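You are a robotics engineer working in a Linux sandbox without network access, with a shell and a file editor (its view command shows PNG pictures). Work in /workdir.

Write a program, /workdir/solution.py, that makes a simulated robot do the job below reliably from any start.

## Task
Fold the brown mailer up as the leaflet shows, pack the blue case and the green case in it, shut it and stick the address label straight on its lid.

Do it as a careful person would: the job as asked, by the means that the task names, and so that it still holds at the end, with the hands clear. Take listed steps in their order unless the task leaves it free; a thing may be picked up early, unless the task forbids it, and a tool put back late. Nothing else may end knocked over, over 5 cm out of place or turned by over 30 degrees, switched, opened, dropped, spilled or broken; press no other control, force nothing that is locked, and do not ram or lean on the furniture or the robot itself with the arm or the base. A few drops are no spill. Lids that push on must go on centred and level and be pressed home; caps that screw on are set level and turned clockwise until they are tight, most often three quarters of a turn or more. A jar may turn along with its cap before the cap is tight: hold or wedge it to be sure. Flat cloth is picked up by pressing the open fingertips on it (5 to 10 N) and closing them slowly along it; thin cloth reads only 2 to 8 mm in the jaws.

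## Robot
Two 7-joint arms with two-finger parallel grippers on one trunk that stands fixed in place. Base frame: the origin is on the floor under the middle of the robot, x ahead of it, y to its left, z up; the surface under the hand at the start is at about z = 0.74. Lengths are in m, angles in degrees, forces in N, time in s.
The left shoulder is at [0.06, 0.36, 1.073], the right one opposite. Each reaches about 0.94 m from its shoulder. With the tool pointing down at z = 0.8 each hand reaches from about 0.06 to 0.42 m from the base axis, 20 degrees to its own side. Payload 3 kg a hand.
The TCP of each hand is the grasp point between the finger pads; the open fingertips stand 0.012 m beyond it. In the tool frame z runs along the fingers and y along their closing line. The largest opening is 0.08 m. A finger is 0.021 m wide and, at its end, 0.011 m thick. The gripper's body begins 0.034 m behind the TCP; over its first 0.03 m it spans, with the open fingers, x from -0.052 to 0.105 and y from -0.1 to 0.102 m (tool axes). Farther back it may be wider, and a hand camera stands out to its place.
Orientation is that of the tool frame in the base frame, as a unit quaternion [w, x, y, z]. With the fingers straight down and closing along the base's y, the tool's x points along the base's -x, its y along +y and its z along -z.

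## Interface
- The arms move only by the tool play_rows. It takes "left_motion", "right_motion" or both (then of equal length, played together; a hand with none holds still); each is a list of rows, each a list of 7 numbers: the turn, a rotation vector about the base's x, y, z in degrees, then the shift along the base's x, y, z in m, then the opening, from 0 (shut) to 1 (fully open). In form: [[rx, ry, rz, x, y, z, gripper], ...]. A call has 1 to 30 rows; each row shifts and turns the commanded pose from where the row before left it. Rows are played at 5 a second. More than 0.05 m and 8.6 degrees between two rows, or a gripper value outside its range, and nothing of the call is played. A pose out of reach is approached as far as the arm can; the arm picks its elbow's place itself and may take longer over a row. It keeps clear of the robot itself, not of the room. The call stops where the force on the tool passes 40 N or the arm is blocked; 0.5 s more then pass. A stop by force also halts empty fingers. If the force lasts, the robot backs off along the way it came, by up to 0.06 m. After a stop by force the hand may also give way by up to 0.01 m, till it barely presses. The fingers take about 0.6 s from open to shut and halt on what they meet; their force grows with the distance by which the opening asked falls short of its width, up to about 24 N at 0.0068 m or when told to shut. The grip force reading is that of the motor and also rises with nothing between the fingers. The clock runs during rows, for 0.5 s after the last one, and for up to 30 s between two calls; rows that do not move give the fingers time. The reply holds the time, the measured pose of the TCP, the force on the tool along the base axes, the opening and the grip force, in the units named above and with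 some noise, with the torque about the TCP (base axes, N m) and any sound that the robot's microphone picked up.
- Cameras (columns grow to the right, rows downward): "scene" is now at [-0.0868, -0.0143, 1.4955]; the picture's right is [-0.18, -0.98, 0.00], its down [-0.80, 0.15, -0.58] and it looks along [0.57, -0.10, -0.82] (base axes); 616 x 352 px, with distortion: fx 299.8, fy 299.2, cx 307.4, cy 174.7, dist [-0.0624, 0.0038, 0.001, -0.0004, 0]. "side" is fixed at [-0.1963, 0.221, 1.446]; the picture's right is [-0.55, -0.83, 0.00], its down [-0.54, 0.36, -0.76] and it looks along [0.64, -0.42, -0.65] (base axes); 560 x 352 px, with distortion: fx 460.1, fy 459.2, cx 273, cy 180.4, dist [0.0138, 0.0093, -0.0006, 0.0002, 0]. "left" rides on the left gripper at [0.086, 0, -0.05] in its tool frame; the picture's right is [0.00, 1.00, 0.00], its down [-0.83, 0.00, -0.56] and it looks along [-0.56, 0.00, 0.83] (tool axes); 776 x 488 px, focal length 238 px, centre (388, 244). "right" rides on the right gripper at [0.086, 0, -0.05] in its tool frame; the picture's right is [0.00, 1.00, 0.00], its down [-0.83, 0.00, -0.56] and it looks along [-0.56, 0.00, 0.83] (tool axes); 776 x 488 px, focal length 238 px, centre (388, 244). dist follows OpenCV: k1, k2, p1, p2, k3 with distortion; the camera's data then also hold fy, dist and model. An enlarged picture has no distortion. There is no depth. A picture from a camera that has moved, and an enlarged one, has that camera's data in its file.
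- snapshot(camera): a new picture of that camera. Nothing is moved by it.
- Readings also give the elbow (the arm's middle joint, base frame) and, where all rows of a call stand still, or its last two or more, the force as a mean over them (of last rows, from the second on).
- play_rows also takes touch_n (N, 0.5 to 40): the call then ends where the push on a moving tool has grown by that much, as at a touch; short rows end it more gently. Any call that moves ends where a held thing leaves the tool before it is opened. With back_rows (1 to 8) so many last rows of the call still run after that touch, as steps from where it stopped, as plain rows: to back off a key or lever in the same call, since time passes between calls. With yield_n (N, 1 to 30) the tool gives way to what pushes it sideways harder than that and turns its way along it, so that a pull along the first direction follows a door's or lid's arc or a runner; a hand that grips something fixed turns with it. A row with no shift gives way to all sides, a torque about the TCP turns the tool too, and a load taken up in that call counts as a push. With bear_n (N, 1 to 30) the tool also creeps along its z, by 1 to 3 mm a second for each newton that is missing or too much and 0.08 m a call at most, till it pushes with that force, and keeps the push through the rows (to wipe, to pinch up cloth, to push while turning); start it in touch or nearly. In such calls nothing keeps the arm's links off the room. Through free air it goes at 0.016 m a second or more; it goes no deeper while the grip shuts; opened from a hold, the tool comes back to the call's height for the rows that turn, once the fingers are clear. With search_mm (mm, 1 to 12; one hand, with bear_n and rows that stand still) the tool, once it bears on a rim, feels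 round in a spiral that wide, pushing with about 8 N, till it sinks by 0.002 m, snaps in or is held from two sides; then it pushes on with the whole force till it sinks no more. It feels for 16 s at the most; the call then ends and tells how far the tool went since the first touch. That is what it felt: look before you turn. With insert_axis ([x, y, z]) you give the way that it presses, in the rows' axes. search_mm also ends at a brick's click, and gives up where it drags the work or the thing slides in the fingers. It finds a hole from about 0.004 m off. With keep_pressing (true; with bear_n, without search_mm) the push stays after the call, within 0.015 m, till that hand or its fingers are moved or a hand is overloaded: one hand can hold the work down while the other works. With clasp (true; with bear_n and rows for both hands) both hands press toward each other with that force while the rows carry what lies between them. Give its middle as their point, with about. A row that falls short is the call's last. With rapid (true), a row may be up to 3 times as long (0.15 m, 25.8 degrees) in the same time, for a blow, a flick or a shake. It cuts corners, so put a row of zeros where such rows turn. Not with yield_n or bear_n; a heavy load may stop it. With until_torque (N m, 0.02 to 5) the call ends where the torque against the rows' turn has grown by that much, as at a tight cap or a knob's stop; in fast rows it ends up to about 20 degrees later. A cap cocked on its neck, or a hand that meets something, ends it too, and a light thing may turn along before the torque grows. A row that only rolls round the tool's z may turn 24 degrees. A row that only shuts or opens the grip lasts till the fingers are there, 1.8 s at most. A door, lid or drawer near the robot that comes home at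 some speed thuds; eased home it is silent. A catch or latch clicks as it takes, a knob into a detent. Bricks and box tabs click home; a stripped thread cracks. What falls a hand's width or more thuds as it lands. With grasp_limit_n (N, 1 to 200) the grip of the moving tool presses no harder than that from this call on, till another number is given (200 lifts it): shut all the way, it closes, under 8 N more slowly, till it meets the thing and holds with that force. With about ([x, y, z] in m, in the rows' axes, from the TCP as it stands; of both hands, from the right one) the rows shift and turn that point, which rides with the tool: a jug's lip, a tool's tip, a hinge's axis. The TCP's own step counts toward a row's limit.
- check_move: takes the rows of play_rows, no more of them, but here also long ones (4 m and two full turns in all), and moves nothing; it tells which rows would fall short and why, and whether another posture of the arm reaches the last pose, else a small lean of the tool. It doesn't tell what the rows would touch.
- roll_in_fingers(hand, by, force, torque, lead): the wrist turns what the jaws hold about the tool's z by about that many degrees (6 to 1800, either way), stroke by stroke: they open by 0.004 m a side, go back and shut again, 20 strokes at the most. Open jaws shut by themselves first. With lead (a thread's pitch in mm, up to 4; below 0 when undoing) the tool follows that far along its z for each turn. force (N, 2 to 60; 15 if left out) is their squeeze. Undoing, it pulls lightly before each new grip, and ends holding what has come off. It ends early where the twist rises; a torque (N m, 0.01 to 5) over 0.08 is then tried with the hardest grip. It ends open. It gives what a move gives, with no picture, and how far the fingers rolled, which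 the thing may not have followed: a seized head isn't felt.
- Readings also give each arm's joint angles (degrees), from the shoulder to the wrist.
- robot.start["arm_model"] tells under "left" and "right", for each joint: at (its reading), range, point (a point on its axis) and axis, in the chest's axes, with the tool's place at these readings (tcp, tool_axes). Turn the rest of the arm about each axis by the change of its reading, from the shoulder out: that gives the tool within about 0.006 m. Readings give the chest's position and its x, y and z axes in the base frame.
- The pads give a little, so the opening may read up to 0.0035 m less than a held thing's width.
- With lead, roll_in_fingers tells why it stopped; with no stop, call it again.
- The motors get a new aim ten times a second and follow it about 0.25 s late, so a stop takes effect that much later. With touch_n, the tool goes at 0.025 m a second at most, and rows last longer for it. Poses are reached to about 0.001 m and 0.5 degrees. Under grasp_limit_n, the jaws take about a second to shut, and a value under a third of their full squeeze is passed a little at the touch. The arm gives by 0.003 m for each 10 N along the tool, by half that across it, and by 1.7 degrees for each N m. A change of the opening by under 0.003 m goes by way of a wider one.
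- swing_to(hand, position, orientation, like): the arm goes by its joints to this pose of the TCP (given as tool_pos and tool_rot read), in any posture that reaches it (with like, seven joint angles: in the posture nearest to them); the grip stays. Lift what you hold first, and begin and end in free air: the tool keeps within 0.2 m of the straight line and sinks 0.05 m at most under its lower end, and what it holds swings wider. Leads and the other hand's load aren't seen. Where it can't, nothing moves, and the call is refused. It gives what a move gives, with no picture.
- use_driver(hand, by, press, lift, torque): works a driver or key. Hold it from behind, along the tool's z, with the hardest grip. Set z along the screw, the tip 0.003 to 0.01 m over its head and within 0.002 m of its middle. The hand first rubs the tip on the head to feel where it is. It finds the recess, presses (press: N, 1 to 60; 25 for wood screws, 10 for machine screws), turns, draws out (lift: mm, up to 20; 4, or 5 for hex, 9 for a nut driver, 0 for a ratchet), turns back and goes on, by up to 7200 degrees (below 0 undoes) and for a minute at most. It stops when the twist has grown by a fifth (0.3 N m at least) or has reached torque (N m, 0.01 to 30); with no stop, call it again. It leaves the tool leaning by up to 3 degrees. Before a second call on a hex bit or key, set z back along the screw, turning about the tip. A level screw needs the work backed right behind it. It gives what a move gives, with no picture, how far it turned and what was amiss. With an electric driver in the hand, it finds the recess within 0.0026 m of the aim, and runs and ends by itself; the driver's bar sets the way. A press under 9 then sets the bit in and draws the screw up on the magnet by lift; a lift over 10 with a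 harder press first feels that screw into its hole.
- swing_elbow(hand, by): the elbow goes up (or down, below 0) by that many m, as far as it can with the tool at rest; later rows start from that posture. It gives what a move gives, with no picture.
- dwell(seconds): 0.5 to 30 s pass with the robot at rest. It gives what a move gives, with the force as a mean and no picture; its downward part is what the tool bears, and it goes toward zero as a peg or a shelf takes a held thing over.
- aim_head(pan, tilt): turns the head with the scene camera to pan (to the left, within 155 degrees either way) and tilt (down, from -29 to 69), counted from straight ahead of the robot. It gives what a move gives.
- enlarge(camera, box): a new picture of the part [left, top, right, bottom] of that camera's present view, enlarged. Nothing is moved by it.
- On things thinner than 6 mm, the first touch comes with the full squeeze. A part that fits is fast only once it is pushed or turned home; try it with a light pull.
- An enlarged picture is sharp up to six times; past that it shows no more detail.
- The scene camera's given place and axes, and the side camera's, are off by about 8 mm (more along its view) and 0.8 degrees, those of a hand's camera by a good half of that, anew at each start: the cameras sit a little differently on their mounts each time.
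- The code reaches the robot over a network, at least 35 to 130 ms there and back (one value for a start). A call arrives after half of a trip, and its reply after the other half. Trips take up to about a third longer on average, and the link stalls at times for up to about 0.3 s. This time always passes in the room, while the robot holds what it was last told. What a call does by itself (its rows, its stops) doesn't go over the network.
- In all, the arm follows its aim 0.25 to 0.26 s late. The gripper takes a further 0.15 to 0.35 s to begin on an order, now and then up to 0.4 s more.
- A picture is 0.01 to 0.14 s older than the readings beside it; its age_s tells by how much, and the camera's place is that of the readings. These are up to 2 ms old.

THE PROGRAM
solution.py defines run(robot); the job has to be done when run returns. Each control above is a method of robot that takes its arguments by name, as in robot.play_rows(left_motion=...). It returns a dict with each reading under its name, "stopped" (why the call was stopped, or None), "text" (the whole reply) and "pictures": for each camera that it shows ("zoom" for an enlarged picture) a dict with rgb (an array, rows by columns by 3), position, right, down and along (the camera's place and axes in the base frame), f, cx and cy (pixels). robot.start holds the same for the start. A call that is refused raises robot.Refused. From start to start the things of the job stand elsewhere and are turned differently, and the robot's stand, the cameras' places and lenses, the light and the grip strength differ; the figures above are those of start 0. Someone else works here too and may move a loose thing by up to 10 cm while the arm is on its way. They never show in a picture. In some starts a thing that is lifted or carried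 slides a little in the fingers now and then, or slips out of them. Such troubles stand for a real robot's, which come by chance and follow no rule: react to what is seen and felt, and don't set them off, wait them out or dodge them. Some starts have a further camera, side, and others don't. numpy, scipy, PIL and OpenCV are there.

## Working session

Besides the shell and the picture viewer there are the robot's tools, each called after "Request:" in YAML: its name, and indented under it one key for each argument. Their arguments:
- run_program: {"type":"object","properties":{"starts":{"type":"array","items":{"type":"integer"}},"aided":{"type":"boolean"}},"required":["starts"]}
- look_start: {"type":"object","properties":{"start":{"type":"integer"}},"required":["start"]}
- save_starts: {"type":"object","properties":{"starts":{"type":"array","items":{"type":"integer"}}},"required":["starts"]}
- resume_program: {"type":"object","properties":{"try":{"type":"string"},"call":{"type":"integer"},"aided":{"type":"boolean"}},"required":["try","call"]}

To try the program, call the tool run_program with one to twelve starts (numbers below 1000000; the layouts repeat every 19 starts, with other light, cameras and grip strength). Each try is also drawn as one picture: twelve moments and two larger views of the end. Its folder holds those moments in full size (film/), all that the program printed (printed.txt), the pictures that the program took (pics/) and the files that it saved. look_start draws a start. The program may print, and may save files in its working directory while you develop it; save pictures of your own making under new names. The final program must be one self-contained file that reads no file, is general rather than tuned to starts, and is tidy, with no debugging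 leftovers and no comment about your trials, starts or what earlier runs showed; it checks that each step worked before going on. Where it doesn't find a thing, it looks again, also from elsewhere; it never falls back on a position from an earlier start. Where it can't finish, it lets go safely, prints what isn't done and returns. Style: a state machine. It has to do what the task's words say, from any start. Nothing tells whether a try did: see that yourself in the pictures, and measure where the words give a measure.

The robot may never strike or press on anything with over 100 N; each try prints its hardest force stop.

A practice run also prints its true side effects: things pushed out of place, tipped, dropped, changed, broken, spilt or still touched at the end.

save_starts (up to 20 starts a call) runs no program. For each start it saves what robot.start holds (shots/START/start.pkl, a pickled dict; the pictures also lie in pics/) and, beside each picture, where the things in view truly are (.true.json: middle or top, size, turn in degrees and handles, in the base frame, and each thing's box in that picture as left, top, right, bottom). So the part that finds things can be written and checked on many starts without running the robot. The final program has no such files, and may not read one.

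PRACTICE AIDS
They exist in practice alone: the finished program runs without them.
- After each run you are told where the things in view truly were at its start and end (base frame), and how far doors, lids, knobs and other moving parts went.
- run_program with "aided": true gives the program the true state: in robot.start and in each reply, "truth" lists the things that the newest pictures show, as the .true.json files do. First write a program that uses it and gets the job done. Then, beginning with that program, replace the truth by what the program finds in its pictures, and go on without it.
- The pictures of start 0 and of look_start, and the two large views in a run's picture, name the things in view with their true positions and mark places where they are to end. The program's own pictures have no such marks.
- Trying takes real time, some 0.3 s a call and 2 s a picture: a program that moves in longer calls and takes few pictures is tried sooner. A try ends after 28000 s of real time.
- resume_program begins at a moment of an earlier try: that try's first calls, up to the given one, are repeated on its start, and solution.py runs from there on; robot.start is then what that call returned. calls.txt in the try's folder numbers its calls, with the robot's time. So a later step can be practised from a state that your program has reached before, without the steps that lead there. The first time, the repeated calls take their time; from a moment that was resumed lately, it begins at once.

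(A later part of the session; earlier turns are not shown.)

```bash
cd /workdir/dev; cat fold.py
```

```text
# ---------------------------------------------------------------- the moves of one hand

CRUISE = 240.0  # height of the fingertips on the way
BITE = 22.0     # how far the fingers reach past a flap's edge
ROOF = 126.0    # bend of the tuck while the lid comes down
TIPPED = 28.0   # bend of the lid when the fingers take it


class Worker:
    """The moves are written for the right hand at the mailer's right end, and mirrored for the left hand."""

    def __init__(self, hands, eyes, hand):
        self.hands, self.eyes, self.hand = hands, eyes, hand
        self.side = 1 if hand == "right" else -1
        self.holding = None

    @property
    def site(self):
        return self.eyes.site.facing(self.side)

    @property
    def aim(self):
        return self.hands.aim[self.hand]

    @property
    def width(self):
        return self.hands.width(self.hand)

    def grip(self, *place):
        return self.site.grip(*place)

    def move(self, *path, **options):
        self.hands.move(self.hand, *path, **options)

    def bear(self, newtons, rest=3, toward=DOWN, **options):
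        self.move(self.aim, rest=rest, bear_n=newtons, insert_axis=toward.tolist(), **options)

    def look(self):
        self.eyes.check_mailer()

    @staticmethod
    def overhead(pose):
        return pose.raised(max(0.0, CRUISE + TIP - (pose.p[2] - TABLE) / MM))

    def rise(self, width):
        top = self.overhead(self.aim)
        self.move(top, top.opened(width))

    def fly_over(self, pose, *later):
        """Goes to the cruising height over a pose, in a posture that suits the later poses too."""
        self.rise(pose.width)
        self.hands.swing(self.hand, self.overhead(pose), pose, *later, self.overhead((pose, *later)[-1]))

    def travel(self, pose, *later):
        self.fly_over(pose, *later)
        self.move(pose)

    def approach(self, pose, *later):
        """Goes straight to a pose if the hand is already turned for it, else by way of the cruising height."""
        if np.linalg.norm(turn_between(self.aim.R, pose.R)) < 8 and np.linalg.norm(self.aim.p - pose.p) < 0.2:
            self.move(pose)
        else:
            self.travel(pose, *later)

    def rest(self):
        """Waits beside the work, with the camera looking at it."""
        self.let_go()
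        pose = Site(vec(0.43, -0.34 * self.side, TABLE), -90, self.side).grip((0, 0, 270), DOWN, vec(1, -1, 0), FULL_OPENING)
        if np.linalg.norm(self.aim.p - pose.p) > 0.01 or np.linalg.norm(turn_between(self.aim.R, pose.R)) > 3:
            self.fly_over(pose)

    def draw_off(self):
        """Loosens the fingers and takes them out of whatever they were doing."""
        self.hands.take_over(self.hand)
        self.holding = None
        loose = self.aim.opened(min(FULL_OPENING, self.width + 8))
        for pose in (loose, loose.backed(50), loose.backed(50).raised(30)):
            self.hands.play({self.hand: [pose]}, step=12, rest=1)

    def land(self, pose):
        """Comes down to just over a pose and feels for the surface."""
        self.move(pose.raised(3), step=4, rest=2)
        self.bear(4, rest=5)

    # ---- holding

    HOLDS = {"base": ((70, 50, CARD + 4.4), leaning(OUTWARD, 30), OUTWARD, 76),
             "flap": ((138, 0, CARD + 4.4), leaning(OUTWARD, 30), OUTWARD, 64),
             "wall": ((68, -6, RIM_Z + 7), leaning(OUTWARD, 70) * cos(9) + BACK * sin(9), leaning(OUTWARD, 160), 46),
             "wall's front": ((68, -23, RIM_Z + 7), leaning(OUTWARD, 70) * cos(9) + BACK * sin(9), leaning(OUTWARD, 160), 20),
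             "corner": ((69, -34, RIM_Z + 8), leaning(OUTWARD, 74), UP, 0)}

    def hold(self, part):
        """Pins the mailer down with the fingertips, unless they already do."""
        if self.holding == part and self.hands.force(self.hand)[2] > 12:
            return
        place, again = self.HOLDS[part], self.holding == part
        self.let_go()
        if not again:
            self.fly_over(self.grip(*place))
            self.look()
            self.move(self.overhead(self.grip(*place).backed(40)))
        self.move(self.grip(*place).raised(16).backed(40))
        self.look()
        self.move(self.grip(*place).raised(16))
        self.holding = part
        self.land(self.grip(*place))
        self.bear(12, rest=2)
        self.bear(24, rest=4, keep_pressing=True)

    def let_go(self):
        if self.holding:
            self.holding = None
            self.move(self.aim.raised(20), self.aim.raised(20).backed(40))

    # ---- front and back walls

    def raise_flap(self, flap, camera, width, newtons):
        """Stands a flat flap up by its edge with one pad, so that it stays half raised."""
        length, lean = flap.length, np.degrees(5.0 / (width + FINGER))

        def beside():
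            return self.grip(flap.at(length + 7, 1), leaning(flap.outward, lean), camera, width, flap.outward, width / 2)

        self.travel(beside().raised(40), beside(), beside().raised(length).shifted(self.site.vector(-flap.outward) * length * MM))
        self.look()
        self.move(beside().raised(17))
        self.land(beside())
        inward = self.site.vector(-flap.outward)
        self.move(self.aim.raised(GIVE * self.hands.force(self.hand)[2] + 0.5), rest=1)
        for _ in range(4):
            before = self.hands.measured(self.hand).p
            self.bear(3.5, rest=6, toward=inward)
            if (self.hands.measured(self.hand).p - before) @ inward < 1.2 * MM:
                break
        self.bear(4)
        self.bear(newtons, rest=4, toward=inward)
        start = self.aim

        def arc(angle, beyond=0.0):
            radius = length + beyond
            return start.raised(radius * sin(angle)).shifted(inward * (length - radius * cos(angle)) * MM)

        self.move(*[arc(angle) for angle in (0.5, 1.2, 2.2, 3.5, 5, 7, 9, 11, 13, 16, 19, 22, 25, 28)], bear_n=newtons, insert_axis=inward.tolist())
        crept = (self.aim.p - arc(28).p) @ inward / MM
        if crept > 12:
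            raise Trouble(f"the {flap.name} slipped off the finger")
        start = start.shifted(inward * crept * MM)
        self.move(*[arc(*stage) for stage in ((36, -0.5), (44, -1.5), (52, -2.5), (62, -3.5), (72, -4), (84, -4))], step=6)
        self.move(arc(70, 2), arc(55, 10), arc(55, 10).raised(15), step=20)

    def pinch_tuck(self, *later):
        """Stands the half-raised tuck up with one pad and pinches it."""
        def pad(out, up, width=60):
            return self.grip(TUCK_FLAP.at(out, up + 1.5), leaning(OUTWARD, 10), OUTWARD, width, BACK, width / 2)

        self.travel(pad(TUCK + 6, 70), pad(TUCK + 6, 4), *later)
        self.look()
        self.move(pad(TUCK + 6, 20))
        self.move(pad(TUCK + 6, 4), pad(TUCK - 2, 4), step=5)
        self.move(*[pad(TUCK * cos(a) - 1, TUCK * sin(a) - low) for a, low in ((26, 14), (34, 14), (42, 14), (50, 15), (60, 18))], step=5)
        self.move(*[pad(out, TUCK - BITE, width) for out, width in ((17, 52), (13, 44), (9, 36), (6, 28), (4, 20), (3, 12), (1, 2))], step=6)
        self.pinch("tuck flap")

    def pinch(self, name):
        self.move(self.aim.opened(0), rest=1)
        if not 0.5 < self.width < 5:
            raise Trouble(f"the {name} is not between the fingers")

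    def draw_back_wall(self):
        """Draws lid and back wall over the base by the tuck, so that the wall stays standing."""
        def drawn(angle, radius=WALL + LID + 1):
            lean, reach = np.interp(angle, [70, 155], [0, 10]), TUCK - BITE - HINGE_Z
            return self.grip((TUCK_FLAP.crease[0], WALL_Y + radius * cos(angle) - reach * sin(lean), HINGE_Z + radius * sin(angle) + reach * cos(lean)),
                             turn(OUTWARD, lean) @ leaning(OUTWARD, 10), OUTWARD, 0)

        self.pinch_tuck(drawn(80), drawn(150), drawn(84))
        self.move(*[drawn(a) for a in range(10, 151, 10)], step=20, rest=1)
        self.move(*[drawn(a, WALL + LID) for a in (135, 120, 100, 84)], step=30)
        self.move(self.aim.opened(40), rest=1)
        self.move(self.aim.raised(45))

    def outside(self, end, out, up, x=32):
        """The fingers' sides that far outside the crease of the back wall (`end` is 1) or of the front wall (-1)."""
        lean = np.interp(out, [-12, 2], [8, 22]) if end > 0 else 8
        return self.grip((x, end * (WALL_Y + 9 + out), up), leaning(BACK * end, lean), BACK * end, 10)

    def on_wall(self, end, angle, radius=42, x=32):
        return self.outside(end, radius * cos(angle) + HINGE_Z * sin(angle), HINGE_Z + radius * sin(angle) - HINGE_Z * cos(angle), x)

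    def crease_wall(self, end):
        """Pushes the front or back wall far over the base, so that it springs back nearly upright."""
        away = self.outside(end, *((90, 45) if end > 0 else (62, 50)))
        self.travel(away, self.on_wall(end, 149, 39), away)
        self.look()
        way = ((40, 38),) if end > 0 else ((62, 22), (58, 10), (50, 13), (44, 21), (36, 28), (26, 35))
        self.move(*[self.outside(end, *at) for at in way + ((14, 40),)], step=10)
        self.move(*[self.on_wall(end, *at) for at in ((90, 42), (105, 42), (120, 42), (135, 41), (143, 40), (149, 39))], step=8, rest=2)
        self.bear(15)
        self.bear(26, rest=5)
        self.move(*[self.on_wall(end, a, 43) for a in (135, 120, 100, 80)], self.outside(end, 30, 45), away, step=20)

    def square_wall(self, end):
        """Pushes the front or back wall upright, so that its ear catches under the rolled side wall."""
        away = self.outside(end, 80 if end > 0 else 40, 46, 0)
        self.travel(away)
        self.look()
        self.move(self.on_wall(end, 64, 46, 0))
        self.move(self.on_wall(end, 78, 46, 0), self.on_wall(end, 87, 46, 0), step=4)
        self.bear(6, rest=8, toward=self.site.vector(FRONT * end))
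        self.move(self.on_wall(end, 70, 46, 0), away, step=20)

    # ---- ears and side walls

    def fold_ear(self, end):
        """Sweeps an ear round with one finger, then squeezes it against its wall. `end` is 1 at the back, -1 at the front."""
        along, wall = leaning(OUTWARD, 67), WALL_Y + 6

        def finger(x, y):
            return self.grip((EAR_X + x, end * (wall + y), 36), along, UP, 46, FRONT * end, (46 + FINGER) / 2)

        def jaws(x, y, width):
            return self.grip((EAR_X + x, end * (wall + y), 36), along, UP, width)

        self.approach(jaws(33, -wall, 46).backed(45), finger(33, 32), jaws(-15, 0, 46))
        self.move(finger(33, 32).backed(45))
        self.look()
        self.move(finger(33, 32))
        self.move(*[finger(*at) for at in ((33, 12), (32, 2), (29, -6), (23, -13), (15, -18), (6, -19), (-4, -18), (-15, -15))], step=7)
        self.move(*[jaws(-15, y, width) for y, width in ((6, 32), (1, 22), (-2, 14), (-3, 9))], rest=4)
        self.move(*[jaws(*at) for at in ((-15, -6, 26), (-13, -10, 42), (-6, -12, 52), (10, -12, 52))], step=6)
        self.move(self.aim.backed(65), jaws(33, -wall, 46).backed(45))

    def roll_side(self):
        """Rolls a half-raised side flap over the ears with one finger and presses its tab home. Tells whether it clicked."""
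        def finger(x, z, width, lean):
            return self.grip((x, -6, z), leaning(OUTWARD, lean), FRONT, width, INWARD, width / 2 + FINGER)

        def behind(outer, bend, width, lean):
            """The inner finger behind the inner wall, 16 mm from its edge."""
            inner = outer + bend
            edge = vec(SIDE_X, HINGE_Z) + HINGE_Z * vec(sin(inner), -cos(inner))
            edge += sum(length * vec(cos(a), sin(a)) for length, a in ((WALL, outer), (6.7, outer + bend / 2), (59.5, inner)))
            return finger(*edge - 16 * vec(cos(inner), sin(inner)), width, lean)

        self.travel(finger(208, 80, 0, 8), finger(208, 13, 0, 8), behind(65, 78, 74, 26), finger(32, 23, 44, 0))
        self.look()
        self.move(finger(208, 25, 0, 8), step=25)
        self.move(*[finger(x, z, 0, lean) for x, z, lean in ((208, 13, 8), (199, 13, 11), (193, 19, 14), (186, 27, 16), (177, 34, 17), (166, 40, 17))], step=8)
        self.move(*[behind(*stage) for stage in ((6, 66, 0, 22), (18, 66, 0, 22), (30, 66, 0, 22), (40, 68, 20, 25), (52, 72, 50, 25), (65, 78, 74, 26))], step=12)
        self.move(*[behind(*stage) for stage in ((75, 82, 76, 27), (82, 86, 74, 28), (85, 89, 64, 28), (87, 92, 55, 27), (88, 95, 50, 25))], step=7)
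        self.move(*[finger(*stage) for stage in ((33, 50, 46, 19), (33, 40, 44, 12), (32, 30, 44, 5), (32, 23, 44, 0))], step=5)
        return self.latch_side()

    def latch_side(self):
        """Squeezes the two side walls together while the palm presses on them."""
        def jaws(x, z, width):
            return self.grip((x, -6, z), DOWN, FRONT, width)

        before = len(self.hands.heard)
        self.move(*[jaws(x, 23, width) for x, width in ((68, 38), (72, 31), (75, 24), (78, 17), (79, 13), (80, 0))], rest=1)
        for newtons in (14, 20, 24, 24):
            self.move(jaws(80, 20, 14), rest=1)
            self.bear(6, rest=4)
            self.bear(newtons, rest=4)
            self.move(self.aim.opened(9.5), rest=2, patience=1)
            self.move(self.aim.opened(14), rest=1)
            self.bear(23, rest=6)
            if "click" in self.hands.heard[before:]:
                break
        self.move(jaws(80, 23, 15), jaws(76, 23, 36), rest=1)
        self.move(jaws(66, 30, 60), jaws(62, 55, 70), jaws(62, 80, 70), step=10)
        return "click" in self.hands.heard[before:]

    # ---- cases

    def take_case(self, find, offset, *later):
        """Grips a case that far from its middle and lifts it. `find` looks for it and gives its site."""
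        def jaws(case, z, width=72):
            return case.grip((offset, 0, z), DOWN, OUTWARD, width)

        self.fly_over(jaws(find(), 0), *later)
        self.move(self.overhead(jaws(find(), 0)))
        self.move(jaws(find(), 110))
        case = find()
        self.move(jaws(case, 110), jaws(case, 30))
        self.move(jaws(case, 6), step=10)
        self.move(jaws(case, 6, 0), rest=2)
        self.move(self.aim.raised(40), step=10, patience=0)
        self.check_case()

    def check_case(self):
        if not 46 < self.width < 56:
            raise Trouble("the case is not between the fingers")

    def carry(self, *path, step=25):
        self.move(*path, step=step, patience=0)
        self.check_case()

    def park_case(self, place, offset):
        def jaws(z, width=0):
            return place.grip((offset, 0, z), DOWN, OUTWARD, width)

        self.carry(self.aim.raised(20), jaws(66), jaws(18))
        self.move(jaws(7), step=4, patience=0)
        self.move(jaws(7, 72), rest=1)
        self.move(jaws(110, 72))

    def pack_case(self, dip, y):
        """Dips the held case into the box, free end first; the hand's body nudges the lid back."""
        def jaws(y, z, width=0, dip=dip):
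            return self.grip((28, y, z), turn(OUTWARD, 10) @ leaning(OUTWARD, dip), OUTWARD, width)

        self.carry(self.aim.raised(90), jaws(-60, 130, dip=0).shifted(self.site.vector(OUTWARD) * 0.17), jaws(-60, 130, dip=0))
        self.look()
        self.carry(jaws(-55, 84, dip=0))
        self.carry(jaws(y, 80, dip=0), jaws(y, 70), step=8)
        self.move(jaws(y, 54), step=4, patience=0)
        self.move(jaws(y, 54, 57), rest=2)
        self.move(jaws(y, 76, 57), jaws(-55, 84, 57), jaws(-55, 130, 57), step=15)

    # ---- lid

    def fold_wing(self):
        """Sweeps a wing of the lid round with one finger, then squeezes it flat on the lid."""
        along = leaning(OUTWARD, 67)

        def finger(x, y):
            return self.grip((WING_X + x, y, 104), along, UP, 56, FRONT, (56 + FINGER) / 2)

        def jaws(x, y, width):
            return self.grip((WING_X + x, y, 104), along, UP, width)

        def start():
            back, lid = self.eyes.slopes()
            return finger(35, WALL_Y + WALL * cos(back) + 50 * cos(lid) + 24)

        self.approach(start().backed(45))
        self.look()
        self.move(start())
        self.move(*[finger(*at) for at in ((35, 50), (35, 30), (34, 12), (30, 0))], step=9)
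        self.move(*[finger(*at) for at in ((20, -4), (8, -2), (-8, 4), (-19, 14), (-26, 22))], step=7)
        self.move(*[jaws(-26, y, width) for y, width in ((50, 42), (47, 28), (45, 14), (45, 0))], rest=3)
        self.move(*[jaws(*at) for at in ((-26, 42, 26), (-22, 38, 48), (-10, 32, 70), (10, 32, 76))], step=6)
        self.move(self.aim.backed(65))

    def crease_tuck(self):
        """Pinches the tuck of the open lid and bends it forward about its crease."""
        def jaws(slope, lean, width=0):
            reach = TUCK - BITE
            return self.grip((36, WALL_Y + (WALL + LID) * cos(slope) - reach * sin(lean), HINGE_Z + (WALL + LID) * sin(slope) + reach * cos(lean)),
                             leaning(FRONT, lean), OUTWARD, width)

        def slope():
            back, lid = self.eyes.slopes()
            return (WALL * back + LID * lid) / (WALL + LID)

        self.travel(jaws(slope(), 0, 80).raised(50), jaws(56, 66), jaws(78, 38))
        self.look()
        self.move(jaws(slope(), 0, 80).raised(50), jaws(slope(), 0, 80), step=20)
        self.pinch("tuck flap")
        taut = dict(bear_n=3, insert_axis=self.site.vector((0, cos(62), sin(62))).tolist())
        self.move(*[jaws(*stage) for stage in zip(np.linspace(slope(), 56, 10), np.linspace(0, 66, 10))], swing=4, **taut)
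        self.move(jaws(64, 48), jaws(74, 40), jaws(78, 38))
        self.move(jaws(78, 38, 36), rest=1)
        self.move(self.aim.backed(45))

    def roof(self, back, lid, tuck, lean=None, rear=False):
        """The pose with one fingertip on the lid and one on the tuck; `back` and `lid` are the slopes of back wall and lid.

        With `lean`, only one of them touches.
        """
        def along(angle):
            return vec(0, cos(angle), sin(angle))

        ridge = vec(36, WALL_Y, HINGE_Z) + WALL * along(back) + LID * along(lid)
        behind = ridge - 28 * along(lid) + HINGE_Z * along(lid - 90)
        before = ridge + 33 * along(lid + tuck) + HINGE_Z * along(lid + tuck - 90)
        if lean is not None:
            return self.grip(behind if rear else before, leaning(FRONT, lean), OUTWARD, 52, BACK if rear else FRONT, 26)
        return self.grip((behind + before) / 2, np.cross(behind - before, OUTWARD), OUTWARD, np.linalg.norm(behind - before))

    def tip_lid(self):
        """Pushes the lid forward by its tuck and bends the tuck in, till both lie between the fingertips."""
        self.travel(self.roof(85, 90, 45, -25).raised(70), self.roof(85, 115, 110), self.roof(85, 155, ROOF), self.roof(85, 178, 90, -12, True))
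        self.look()
        (back, lid), tuck = self.eyes.slopes(), self.eyes.angles["tuck flap"]
        start, tipped = self.roof(back, lid - 8, tuck, -25), back + TIPPED
        self.move(start.raised(45), start.raised(8))
        self.move(*[self.roof(back, *stage) for stage in ((lid - 2, tuck, -25), (tipped - 8, tuck + 8, -25), (tipped - 2, tuck + 18, -22))], step=7)
        self.move(*[self.roof(back, tipped, *stage) for stage in ((76, -16), (87, -8), (97, 0), (107, 4))], step=5, swing=4)
        self.move(self.roof(back, tipped, 110), self.roof(back, tipped + 3, ROOF), rest=2)
        return back

    def tuck_in(self, back):
        """Takes the lid down till the tuck is behind the front wall, then presses it home."""
        self.move(*[self.roof(back, lid, ROOF) for lid in np.linspace(back + TIPPED + 3, 144, 8)], step=5, swing=3)
        self.move(*[self.roof(back, lid, ROOF) for lid in (150, 155)], step=4, swing=3)
        self.move(*[self.roof(back, lid, 90, lean, True) for lid, lean in ((158, 30), (162, 18), (168, 3), (173, -6), (178, -12))], step=4, swing=3)
        self.bear(8, rest=8)
        self.move(self.aim.raised(15), step=4)
        self.move(self.aim.raised(60))

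    # ---- label

    @staticmethod
    def pad_at(site, y, z, beyond, pitch, skew, width):
        """The pose in which the point `beyond` mm past the near fingertip lies at (0, y, z); `skew` swings the hand to the left."""
        across, down = vec(0, sin(pitch), cos(pitch)), vec(0, cos(pitch), -sin(pitch))
        return site.grip(vec(0, y, z) - beyond * down, turn(across, -skew) @ down, INWARD, width, -across, width / 2)

    def take_label(self, find):
        """Bends the label's free end up with one pad, pinches it and peels it off. Returns the hand's skew."""
        arm = self.hands.arms[self.hand]

        def lifted(label, skew, angle=0, width=60):
            return self.pad_at(label, -LABEL_THIRD * (0.5 + cos(angle)), FEEDER_Z + LABEL_THIRD * sin(angle), -15, 60, skew, width)

        def beside(label, skew):
            return lifted(label, skew).shifted(lifted(label, skew, 0, 44).p - lifted(label, skew).p)

        def way(skew):
            return [beside(label, skew).backed(30).raised(45), beside(label, skew), lifted(label, skew).raised(90)]

        label = find()
        skew = min((0, 10, 20, 30, 40), key=lambda skew: arm.effort(way(skew)) + arm.effort(self.label_way(skew)) + skew / 100)
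        self.rise(60)
        self.hands.swing(self.hand, *way(skew))
        self.move(beside(find(), skew).backed(30).raised(10))
        label = find()
        self.move(beside(label, skew).backed(25), beside(label, skew), step=8, rest=1)
        for angle, width in ((0, 44), (20, 30), (40, 16), (60, 0)):
            self.move(lifted(label, skew, angle, width), rest=1, patience=0)
        self.move(*[self.aim.shifted(label.vector(by) * MM) for by in ((0, 4, 22), (0, 10, 60))], step=5, patience=0)
        return skew

    def over_lid(self, skew, height, pitch=60, width=0):
        """The pose in which the held label's bend is that high over its place on the lid."""
        return self.pad_at(Site(self.site.point((LABEL_X, 0, 0)), self.site.yaw), -LABEL_THIRD / 2, RIM_Z + height, 7, pitch, skew, width)

    def label_way(self, skew):
        return [self.over_lid(skew, *stage) for stage in ((110, 60), (25, 60), (14, 110), (180, 110))]

    def lay_label(self, skew):
        """Lays the label's far end on the lid, pins it with one finger and draws the other off the glue."""
        bend_at = partial(self.over_lid, skew)
        self.move(self.aim.shifted(vec(0, 0.04, 0.03)), patience=0)
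        self.hands.swing(self.hand, *self.label_way(skew))
        self.look()
        self.move(bend_at(110), bend_at(60), step=15, patience=0)
        self.look()
        self.move(bend_at(48), bend_at(25), bend_at(16, 72), bend_at(14, 90), bend_at(14, 110), step=5, swing=5, patience=0)
        self.move(bend_at(14, 110, 22), rest=2)
        self.bear(3, rest=8)
        self.bear(9, rest=4)
        away = -self.site.vector((0, sin(110), cos(110))) * MM
        for width in (30, 38, 48, 60):
            self.move(self.aim.shifted(away * (width - self.aim.width) / 2).opened(width), rest=2, bear_n=9, insert_axis=DOWN.tolist())
        self.move(self.aim.raised(40), step=5)

    def press_label(self, label):
        """Presses the label down all over with the shut fingertips."""
        for y in (0, -LABEL_THIRD, LABEL_THIRD):
            for x in (-12, 12):
                pose = label.grip((x, y, RIM_Z), DOWN, OUTWARD, 0)
                self.approach(pose.raised(25))
                self.land(pose)
                self.bear(10)
                self.move(pose.raised(25))
        self.move(self.aim.raised(60))


def drag(hands, eyes, places, shift, by):
    """Presses shut fingertips on the blank at these places from its middle, and shifts and turns them about it."""
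    middle = eyes.site.point(MIDDLE)
    poses = {worker.hand: Site(middle + place, 0).grip((0, 0, CARD), DOWN, vec(0, -worker.side, 0), 0) for worker, place in places.items()}
    for worker in places:
        worker.approach(poses[worker.hand].raised(90))
    eyes.check_mailer()
    if np.linalg.norm(eyes.site.point(MIDDLE) - middle) > 20 * MM:
        return
    hands.move_both({hand: [pose.raised(16)] for hand, pose in poses.items()}, step=25)
    hands.move_both({hand: [pose.raised(3)] for hand, pose in poses.items()}, step=4, rest=2)
    hands.move_both({hand: [hands.aim[hand]] for hand in poses}, rest=5, bear_n=4)
    hands.play({worker.hand: [worker.aim.shifted(shift * part + turn(UP, by * part) @ place - place) for part in np.linspace(0, 1, 9)]
                for worker, place in places.items()}, step=3, bear_n=8)
    hands.move_both({hand: [hands.aim[hand].raised(90)] for hand in poses})
    eyes.check_mailer()
```

```bash
cd /workdir/dev; cat job.py dbg.py
```

```text
# ---------------------------------------------------------------- the job

class Bench:
    """Where there is room for each stage of the work, reckoned from the mat's front right corner (m).

    The leaflet stands behind the mat, a wall and the feeder to its right, and tall fixtures beside its front left corner.
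    """

    def __init__(self, front, right, label):
        edge = front - 0.02
        near = max(0.36, np.clip(0.5, edge + 0.06, edge + 0.08))
        easy = max(near, 0.45)
        feeder = label.point((0, 50, 0))[1] + 0.06 * (abs(cos(label.yaw)) + abs(sin(label.yaw)))

        def place(x, from_right, yaw=-90):
            return Site(vec(x, right + from_right, TABLE), yaw)

        self.wall = right - 0.015
        self.turning = place(max(near, edge + 0.105), np.interp(near, [0.36, 0.43], [0.53, 0.48]))
        self.walls = place(near, max(feeder - right + 0.23, np.interp(near, [0.36, 0.43, 0.5, 0.55], [0.55, 0.48, 0.48, 0.43])),
                           np.interp(near, [0.5, 0.55], [-90, -98]))
        self.ends = {"right": place(easy, np.clip(feeder - right + 0.335, 0.48, 0.555)), "left": place(easy, 0.47)}
        self.slots = [place(max(easy + 0.11, front + 0.19) + behind, 0.755, 90) for behind in (0, 0.09)]
        self.fixtures = np.array([place(front + behind, 0.875).origin for behind in np.linspace(0.07, 0.14, 4)])

    def room(self, pose):
        """The gap between an upright hand and the tall fixtures, in mm."""
        outline = [(0, y, 0) for y in np.linspace(-0.09, 0.09, 7)] + [(x, 0, 0) for x in (-0.03, 0.03, 0.06, 0.09)]
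        return np.linalg.norm((pose.p + outline @ pose.R.T)[:, None, :2] - self.fixtures[:, :2], axis=2).min() / MM - 33


class State(Enum):
    SURVEY = "finding the things"
    CLEAR = "clearing the cases off the work place"
    ARRANGE = "turning the blank toward the robot"
    FRONT_FLAP = "raising the front wall"
    TUCK_FLAP = "raising the tuck flap"
    BACK_WALL = "standing the back wall up"
    FRONT_WALL = "standing the front wall up"
    RIGHT_EARS = "folding the right ears in"
    RIGHT_FLAP = "raising the right side"
    RIGHT_WALL = "rolling the right side in"
    LEFT_EARS = "folding the left ears in"
    LEFT_FLAP = "raising the left side"
    LEFT_WALL = "rolling the left side in"
    PACK = "packing the cases"
    LEFT_WING = "folding the lid's left wing"
    RIGHT_WING = "folding the lid's right wing"
    TUCK = "creasing the tuck"
    SHUT = "shutting the lid"
    LABEL = "sticking the label on"
    PRESS = "pressing the label down"
    DONE = "done"


class Job:
    """Each state does one step and checks it. It returns the state to go to, or None for the next one."""

    ATTEMPTS = 4
    DRAGGED = 0.75  # the share of the fingers' way that a dragged blank follows

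    def __init__(self, robot):
        self.robot, self.hands = robot, Hands(robot)
        self.eyes = Eyes(robot, self.hands)
        left, right = self.left, self.right = [Worker(self.hands, self.eyes, hand) for hand in HANDS]
        self.bench = None
        self.packed = []
        self.steps = {
            State.SURVEY: self.survey, State.CLEAR: self.clear, State.ARRANGE: self.arrange,
            State.FRONT_FLAP: self.raise_front, State.TUCK_FLAP: self.raise_tuck,
            State.BACK_WALL: self.stand_back_wall, State.FRONT_WALL: self.stand_front_wall,
            State.RIGHT_EARS: partial(self.fold_ears, right), State.RIGHT_FLAP: partial(self.raise_side, right),
            State.RIGHT_WALL: partial(self.roll_side, right),
            State.LEFT_EARS: partial(self.fold_ears, left), State.LEFT_FLAP: partial(self.raise_side, left),
            State.LEFT_WALL: partial(self.roll_side, left),
            State.PACK: self.pack, State.LEFT_WING: partial(self.fold_wing, left), State.RIGHT_WING: partial(self.fold_wing, right),
            State.TUCK: self.crease_tuck, State.SHUT: self.shut, State.LABEL: self.stick_label, State.PRESS: self.press_label}

    def run(self):
        order, state, entered = list(State), State.SURVEY, []
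        while state is not State.DONE and entered.count(state) < self.ATTEMPTS:
            entered.append(state)
            try:
                state = self.steps[state]() or order[order.index(state) + 1]
            except (Trouble, self.robot.Refused) as trouble:
                print(f"Trouble {state.value}: {trouble}")
                self.recover()
        self.withdraw()
        left_over = [step.value for step in order[order.index(state):-1]]
        print("Not done: " + "; ".join(left_over) if left_over else "The mailer is folded, packed, shut and labelled.")

    def recover(self):
        for worker in (self.left, self.right):
            if not worker.holding:
                worker.draw_off()

    def withdraw(self):
        for worker in (self.left, self.right):
            try:
                worker.rest()
            except (Trouble, self.robot.Refused):
                worker.draw_off()

    def expect(self, name, least):
        self.eyes.check_mailer()
        if self.eyes.angles[name] < least:
            raise Trouble(f"the {name} stands at only {self.eyes.angles[name]:.0f} degrees")

    def steady(self, worker, left="flap"):
        """Has the other hand hold the mailer for this one: the left hand by that part, the right hand by its wall."""
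        worker.let_go()
        if worker is self.right:
            self.left.hold(left)
        else:
            self.right.hold("wall")

    # ---- making room

    def survey(self):
        self.left.rest()
        self.right.rest()
        self.bench = Bench(*self.eyes.survey())
        self.hands.arms["right"].wall = self.bench.wall

    def take_case(self, colour, offsets, goal):
        """Takes the case in a grip that leaves the hand room and lets it go on to the goal. Returns the grip's offset."""
        case, arm = self.eyes.find_case(colour), self.hands.arms["left"]

        def way(heading, offset):
            pose, later = (site.grip((offset, 0, z), DOWN, OUTWARD, 0) for site, z in ((Site(case.origin, heading), 6), (goal, 60)))
            return [self.left.overhead(pose), pose, later, self.left.overhead(later)]

        def find():
            seen = self.eyes.find_case(colour)
            return Site(seen.origin, heading + wrap(seen.yaw - heading, 180))

        grips = [(heading, offset) for heading in (case.yaw, case.yaw + 180) for offset in offsets]
        for heading, offset in sorted(grips, key=lambda grip: abs(grip[1]) / 20 - min(self.bench.room(way(*grip)[1]), 20) - 2 * sin(grip[0])):
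            if arm.postures(way(heading, offset)):
                self.left.take_case(find, offset, way(heading, offset)[2])
                return offset
        raise Trouble(f"the {colour} case is out of reach")

    def clear(self):
        def distance(colour, slot):
            return np.linalg.norm(self.eyes.cases[colour].origin - slot.origin)

        def waiting():
            return [colour for colour in CASES if min(distance(colour, slot) for slot in self.bench.slots) > 12 * MM]

        def room(move):
            colour, slot = move
            other = self.eyes.cases[CASES[colour == CASES[0]]]
            return min(np.linalg.norm(other.point((x, 0, 0)) - slot.point((y, 0, 0))) for x in (-23, 23) for y in (-23, 0, 23))

        for _ in CASES:
            if waiting():
                colour, slot = max(((colour, slot) for colour in waiting() for slot in self.bench.slots), key=room)
                self.left.park_case(slot, self.take_case(colour, (0, -36, 36), slot))
                self.eyes.find_case(colour)
        if waiting():
            raise Trouble("a case is not where it was put")

    def arrange(self):
        self.left.rest()
        self.eyes.check_mailer()
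        for _ in range(10):
            by = wrap(self.bench.walls.yaw - self.eyes.site.yaw)
            shift = (self.bench.turning if abs(by) > 35 else self.bench.walls).point(MIDDLE) - self.eyes.site.point(MIDDLE)
            if np.linalg.norm(shift) < 12 * MM and abs(by) < 4:
                return
            if np.linalg.norm(shift) > 60 * MM:
                self.left.rest()
                drag(self.hands, self.eyes, {self.right: -unit(shift) * 30 * MM}, shift / self.DRAGGED, 0)
            else:
                by = np.clip(by / self.DRAGGED, -80, 80)
                apart = turn(UP, -by / 2) @ vec(0, 0.105, 0)
                drag(self.hands, self.eyes, {self.right: -apart, self.left: apart}, shift / self.DRAGGED, by)
        raise Trouble("the blank does not come to its place")

    def make_room(self, worker):
        """Draws the mailer by its left flap to where this hand has room at its end."""
        for _ in range(3):
            site = self.eyes.site
            shift = self.bench.ends[worker.hand].origin - site.origin
            if abs(shift[0]) < 20 * MM and -20 * MM < shift[1] * worker.side < 8 * MM:
                return
            self.left.let_go()
            self.right.rest()
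            drag(self.hands, self.eyes, {self.left: site.point((-168, 0, 0)) - site.point(MIDDLE) - shift / 6}, shift / self.DRAGGED, 0)

    # ---- folding

    def raise_front(self):
        self.right.rest()
        self.left.hold("base")
        self.right.raise_flap(FRONT_WALL, OUTWARD, 60, 7)
        self.expect("front wall", 22)

    def raise_tuck(self):
        self.steady(self.right)
        self.right.raise_flap(TUCK_FLAP, OUTWARD, 60, 7)
        self.expect("tuck flap", 16)

    def stand_back_wall(self):
        self.steady(self.right)
        if self.eyes.angles["back wall"] < 50:
            if self.eyes.angles["tuck flap"] < 16:
                return State.TUCK_FLAP
            self.right.draw_back_wall()
            self.expect("back wall", 50)
        self.right.crease_wall(1)
        self.expect("back wall", 72)

    def stand_front_wall(self):
        self.make_room(self.right)
        self.steady(self.right)
        self.right.crease_wall(-1)
        self.expect("front wall", 72)

    def fold_ears(self, worker):
        self.make_room(worker)
        for end, name in ((-1, "front ear"), (1, "back ear")):
            if self.eyes.angles[f"{worker.hand} {name}"] < 70:
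                self.steady(worker)
                worker.fold_ear(end)
                self.expect(f"{worker.hand} {name}", 70)

    def raise_side(self, worker):
        self.steady(worker)
        worker.raise_flap(SIDE_FLAP, FRONT, 44, 4)
        self.eyes.check_mailer()
        if sum(self.eyes.angles[f"{worker.hand} {part}"] for part in ("outer wall", "wall top", "inner wall")) < 18:
            raise Trouble("the side flap did not stay up")

    def roll_side(self, worker):
        self.steady(worker)
        if not (worker.latch_side() if self.eyes.angles[f"{worker.hand} outer wall"] > 75 else worker.roll_side()):
            self.eyes.check_mailer()
            raise Trouble("the tab did not click home")

    # ---- packing, shutting, labelling

    def pack(self):
        for colour in CASES:
            if colour not in self.packed:
                self.steady(self.left)
                self.take_case(colour, (30,), self.left.site)
                self.left.pack_case(*((12, 3) if self.packed else (22, 0)))
                self.eyes.check_packed(colour)
                self.packed.append(colour)

    def fold_wing(self, worker):
        self.steady(worker, "wall's front")
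        worker.fold_wing()
        self.expect(f"{worker.hand} lid wing", 88)

    def crease_tuck(self):
        self.steady(self.right, "corner")
        self.right.crease_tuck()
        self.expect("tuck flap", 35)

    def shut(self):
        self.steady(self.right, "corner")
        back = self.right.tip_lid()
        self.left.let_go()
        self.right.tuck_in(back)
        self.expect("lid", 80)

    def stick_label(self):
        self.left.rest()
        self.right.lay_label(self.right.take_label(self.eyes.find_label))

    def press_label(self):
        self.right.press_label(self.eyes.find_stuck_label())


def run(robot):
    Job(robot).run()


import sys,pickle
np.set_printoptions(precision=1,suppress=True,linewidth=220)
class D: log=None; state=''; looks=[]; n=0; pics=[]; told={}
def log(*a):
    D.log=D.log or open('log.txt','w'); print(*a,file=D.log,flush=True)
def short(n): return {'lid':'lid','tuck flap':'tuck'}.get(n,''.join(w[0] for w in n.split()))
def angs(A): return ' '.join('%s=%.0f'%(short(k),v) for k,v in A.items() if abs(v)>2)
PARTS=['front wall','back wall','lid','tuck flap']+[h+' '+p for h in HANDS for p in('front ear','back ear','outer wall','wall top','inner wall','lid wing')]
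class Spy:
    def __init__(s,r): s.r=r; s.start=r.start; s.Refused=r.Refused; s.last=r.start
    def __getattr__(s,n):
        def f(**k):
            D.n+=1; fr=sys._getframe(1); names=[]
            while fr and fr.f_code.co_name!='run':
                if fr.f_code.co_name not in('move','move_both','play','swing_to','<lambda>','<listcomp>'): names.append('%s:%d'%(fr.f_code.co_name,fr.f_lineno))
                fr=fr.f_back
            try: r=getattr(s.r,n)(**k)
            except s.r.Refused as e: log(D.n,n,names[:2],'REFUSED',str(e)[:300]); raise
            if n in('snapshot','enlarge'): return r
            s.last=r; S=getattr(getattr(D,'E',None),'site',None) or Site(vec(0,0,.74),0); t='%d t%.0f %s'%(D.n,r['clock'],'<'.join(names[:2]))
            for h in HANDS:
                if h+'_motion' in k or k.get('hand')==h or r['stopped']:
                    t+=' %s p%s F%s w%.1f'%(h[0].upper(),S.local(np.array(r[h+'_tool_pos'])).round().astype(int),S.components(np.array(r[h+'_force'])).round().astype(int),r[h+'_gripper_width']*1000)
                    if n=='swing_to' or r['stopped'] or r[h+'_joint angles'][3]>163: t+=' q%s'%np.round(r[h+'_joint angles']).astype(int)
            extra=[l[:260] for l in r['text'].split('\n') if l and not l.startswith(('clock','left_','right_','chest','head','truth'))]
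            extra=[l for l in extra if r['stopped'] or any(w in l for w in('heard','reach','short','meet','itself'))]
            log(t,*extra); return r
        return f
class TruthEyes:
    def __init__(s,robot,hands):
        s.robot,s.hands=robot,hands; s.site=None; s.A={p:0. for p in PARTS}; s.fresh=set(); s.cases={}; s.where={}; s.scene=robot.start['pictures'].get('scene'); D.E=s
        s.angles=type('A',(),{'__getitem__':lambda _,k:s.angle(k)})()
    def shot(s,cam,P=None,size=.25):
        if P is None: r=s.robot.snapshot(camera=cam)
        else:
            s.scene=c=s.scene or s.robot.snapshot(camera='scene')['pictures']['scene']
            d=P-c['position']; z=d@c['along']; u=c['f']*(d@c['right'])/z+c['cx']; v=c['f']*(d@c['down'])/z+c['cy']; Hh,W=c['rgb'].shape[:2]; w=c['f']*size/z; h=w*Hh/W
            r=s.robot.enlarge(camera=cam,box=[int(max(0,u-w)),int(max(0,v-h)),int(min(W,u+w)),int(min(Hh,v+h))])
        D.pics.append((D.n,next(iter(r['pictures'])))); return r.get('truth') or []
    def record(s,kind,T):
        D.looks.append(dict(kind=kind,state=D.state,by=sys._getframe(3).f_code.co_name,pics=D.pics,truth=T,reply={k:v for k,v in s.hands.reply.items() if k not in('pictures','truth','text')},site=s.site and (s.site.origin,s.site.yaw),angles=dict(s.A),fresh=set(s.fresh))); D.pics=[]
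    def take(s,T):
        N={t['name'][13:]:t for t in T if t['name'].startswith('brown mailer')}
        for k,t in N.items():
            if 'now' in t: s.A[k]=t['now']; s.fresh.add(k); s.where[k]=vec(*t['centre'])
        return N
    def angle(s,k):
        if k not in s.fresh and k in s.where:
            s.take(s.shot('scene',s.where[k],.03)); D.pics=[]
            if k not in s.fresh: log('STALE',k)
        return s.A[k]
    def check_mailer(s):
        s.fresh=set(); T=s.shot('left')+s.shot('right')+(s.shot('scene',s.site.point((0,30,50)),.32) if s.site else s.shot('scene')); N=s.take(T)
        if '' not in N: T+=s.shot('scene',s.site.point((0,0,0)),.04); N=s.take(T)
        if '' in N:
            t=N['']; c=vec(*t['centre']); yaw=t['yaw']; ys=[yaw]
            for k,a in(('left inner wall',180),('right inner wall',0),('tuck flap',90)):
                if k in N and abs(s.A[k.replace('inner','outer').replace('tuck flap','back wall')])<3:
                    d=vec(*N[k]['pivot'])-c; ys+=[yaw+wrap(np.degrees(np.arctan2(d[1],d[0]))-a-yaw)]*2
            s.site=Site(vec(c[0],c[1],TABLE),np.mean(ys)); s.tilt=t['tilt']
        else: log('NO BASE')
        s.record('mailer',T); log('   look %.0f %.0f yaw %.1f tilt %.0f'%(*s.site.origin[:2]*1000,s.site.yaw,s.tilt),angs(s.A),'stale:',' '.join(short(k) for k in PARTS if k not in s.fresh))
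    def slopes(s): return s.angle('back wall'),s.angle('back wall')+s.angle('lid')
    def things(s,T,name): return [Site(vec(*t['centre'][:2],TABLE),t['yaw']) for t in {tuple(t['centre']):t for t in T if t['name']==name}.values()]
    def survey(s):
        s.check_mailer(); T=D.looks[-1]['truth']+s.robot.start['truth']; c=s.things(T,'case')
        if len(c)<2: T+=s.shot('scene',vec(s.site.origin[0],.15,TABLE),.3); c=s.things(T,'case')
        s.cases=dict(zip(CASES,c)); s.label=s.things(T,'address label')[0]
        k=min(LAYOUTS,key=lambda k:np.linalg.norm(s.label.origin[:2]-k[2:])); return k[0],k[1],s.label
    def find_case(s,colour):
        T=s.shot('left')+s.shot('scene',vec(.6,.1,TABLE),.4); c=s.things(T,'case'); other=s.cases[CASES[colour==CASES[0]]]
        c=[x for x in c if np.linalg.norm(x.origin-other.origin)>.02]; s.record('case',T)
        if c: s.cases[colour]=c[0]
        log('   case',colour,s.cases[colour].origin*1000,s.cases[colour].yaw,len(c)); return s.cases[colour]
    def check_packed(s,colour):
        s.check_mailer(); T=[t for t in D.looks[-1]['truth'] if t['name']=='case']
        print('  cases',{(*s.site.local(vec(*t['centre'])).round().tolist(),round(wrap(t['yaw']-s.site.yaw,180)),t['tilt']) for t in T}); s.cases[colour]=min(s.things(T,'case'),key=lambda x:np.linalg.norm(x.origin-s.site.origin))
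    def find_label(s):
        T=s.shot('right')+s.shot('scene',s.label.point((0,0,75)),.15); s.label=(s.things(T,'address label') or [s.label])[0]; s.record('label',T); return s.label
    def find_stuck_label(s):
        s.check_mailer(); T=D.looks[-1]['truth']; t=[t for t in T if t['name']=='address label']
        if not t: raise Trouble('no label')
        print('  label',s.site.local(vec(*t[0]['centre'])),wrap(t[0]['yaw']-s.site.yaw),t[0]['tilt']); return s.things(t,'address label')[0]
def run(robot):
    if 'arm_model' not in robot.start: robot.start['arm_model']=MODEL
    global Eyes
    if TRUTH: Eyes=TruthEyes
    job=Job(Spy(robot)); D.E=job.eyes; D.model=robot.start['arm_model']
    def told(state,f):
        def g():
            D.state=state.name; log('=====',state.name,'call',D.n)
            try: return f()
            finally:
                A=getattr(job.eyes,'A',None) or job.eyes.angles; S=job.eyes.site
                print('%s t%.0f #%d'%(state.name,job.hands.reply['clock'],D.n),'@%.0f %.0f %.0f'%(*S.origin[:2]*1000,S.yaw) if S else '',angs({k:v for k,v in A.items() if abs(v-D.told.get(k,0))>3}))
                D.told.update({k:v for k,v in A.items() if abs(v-D.told.get(k,0))>3})
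                pickle.dump(dict(looks=D.looks,model=D.model),open('looks.pkl','wb'))
        return g
    job.steps={k:told(k,f) for k,f in job.steps.items()}
    tweak(job); job.run()
def tweak(job): pass
TRUTH=True
```

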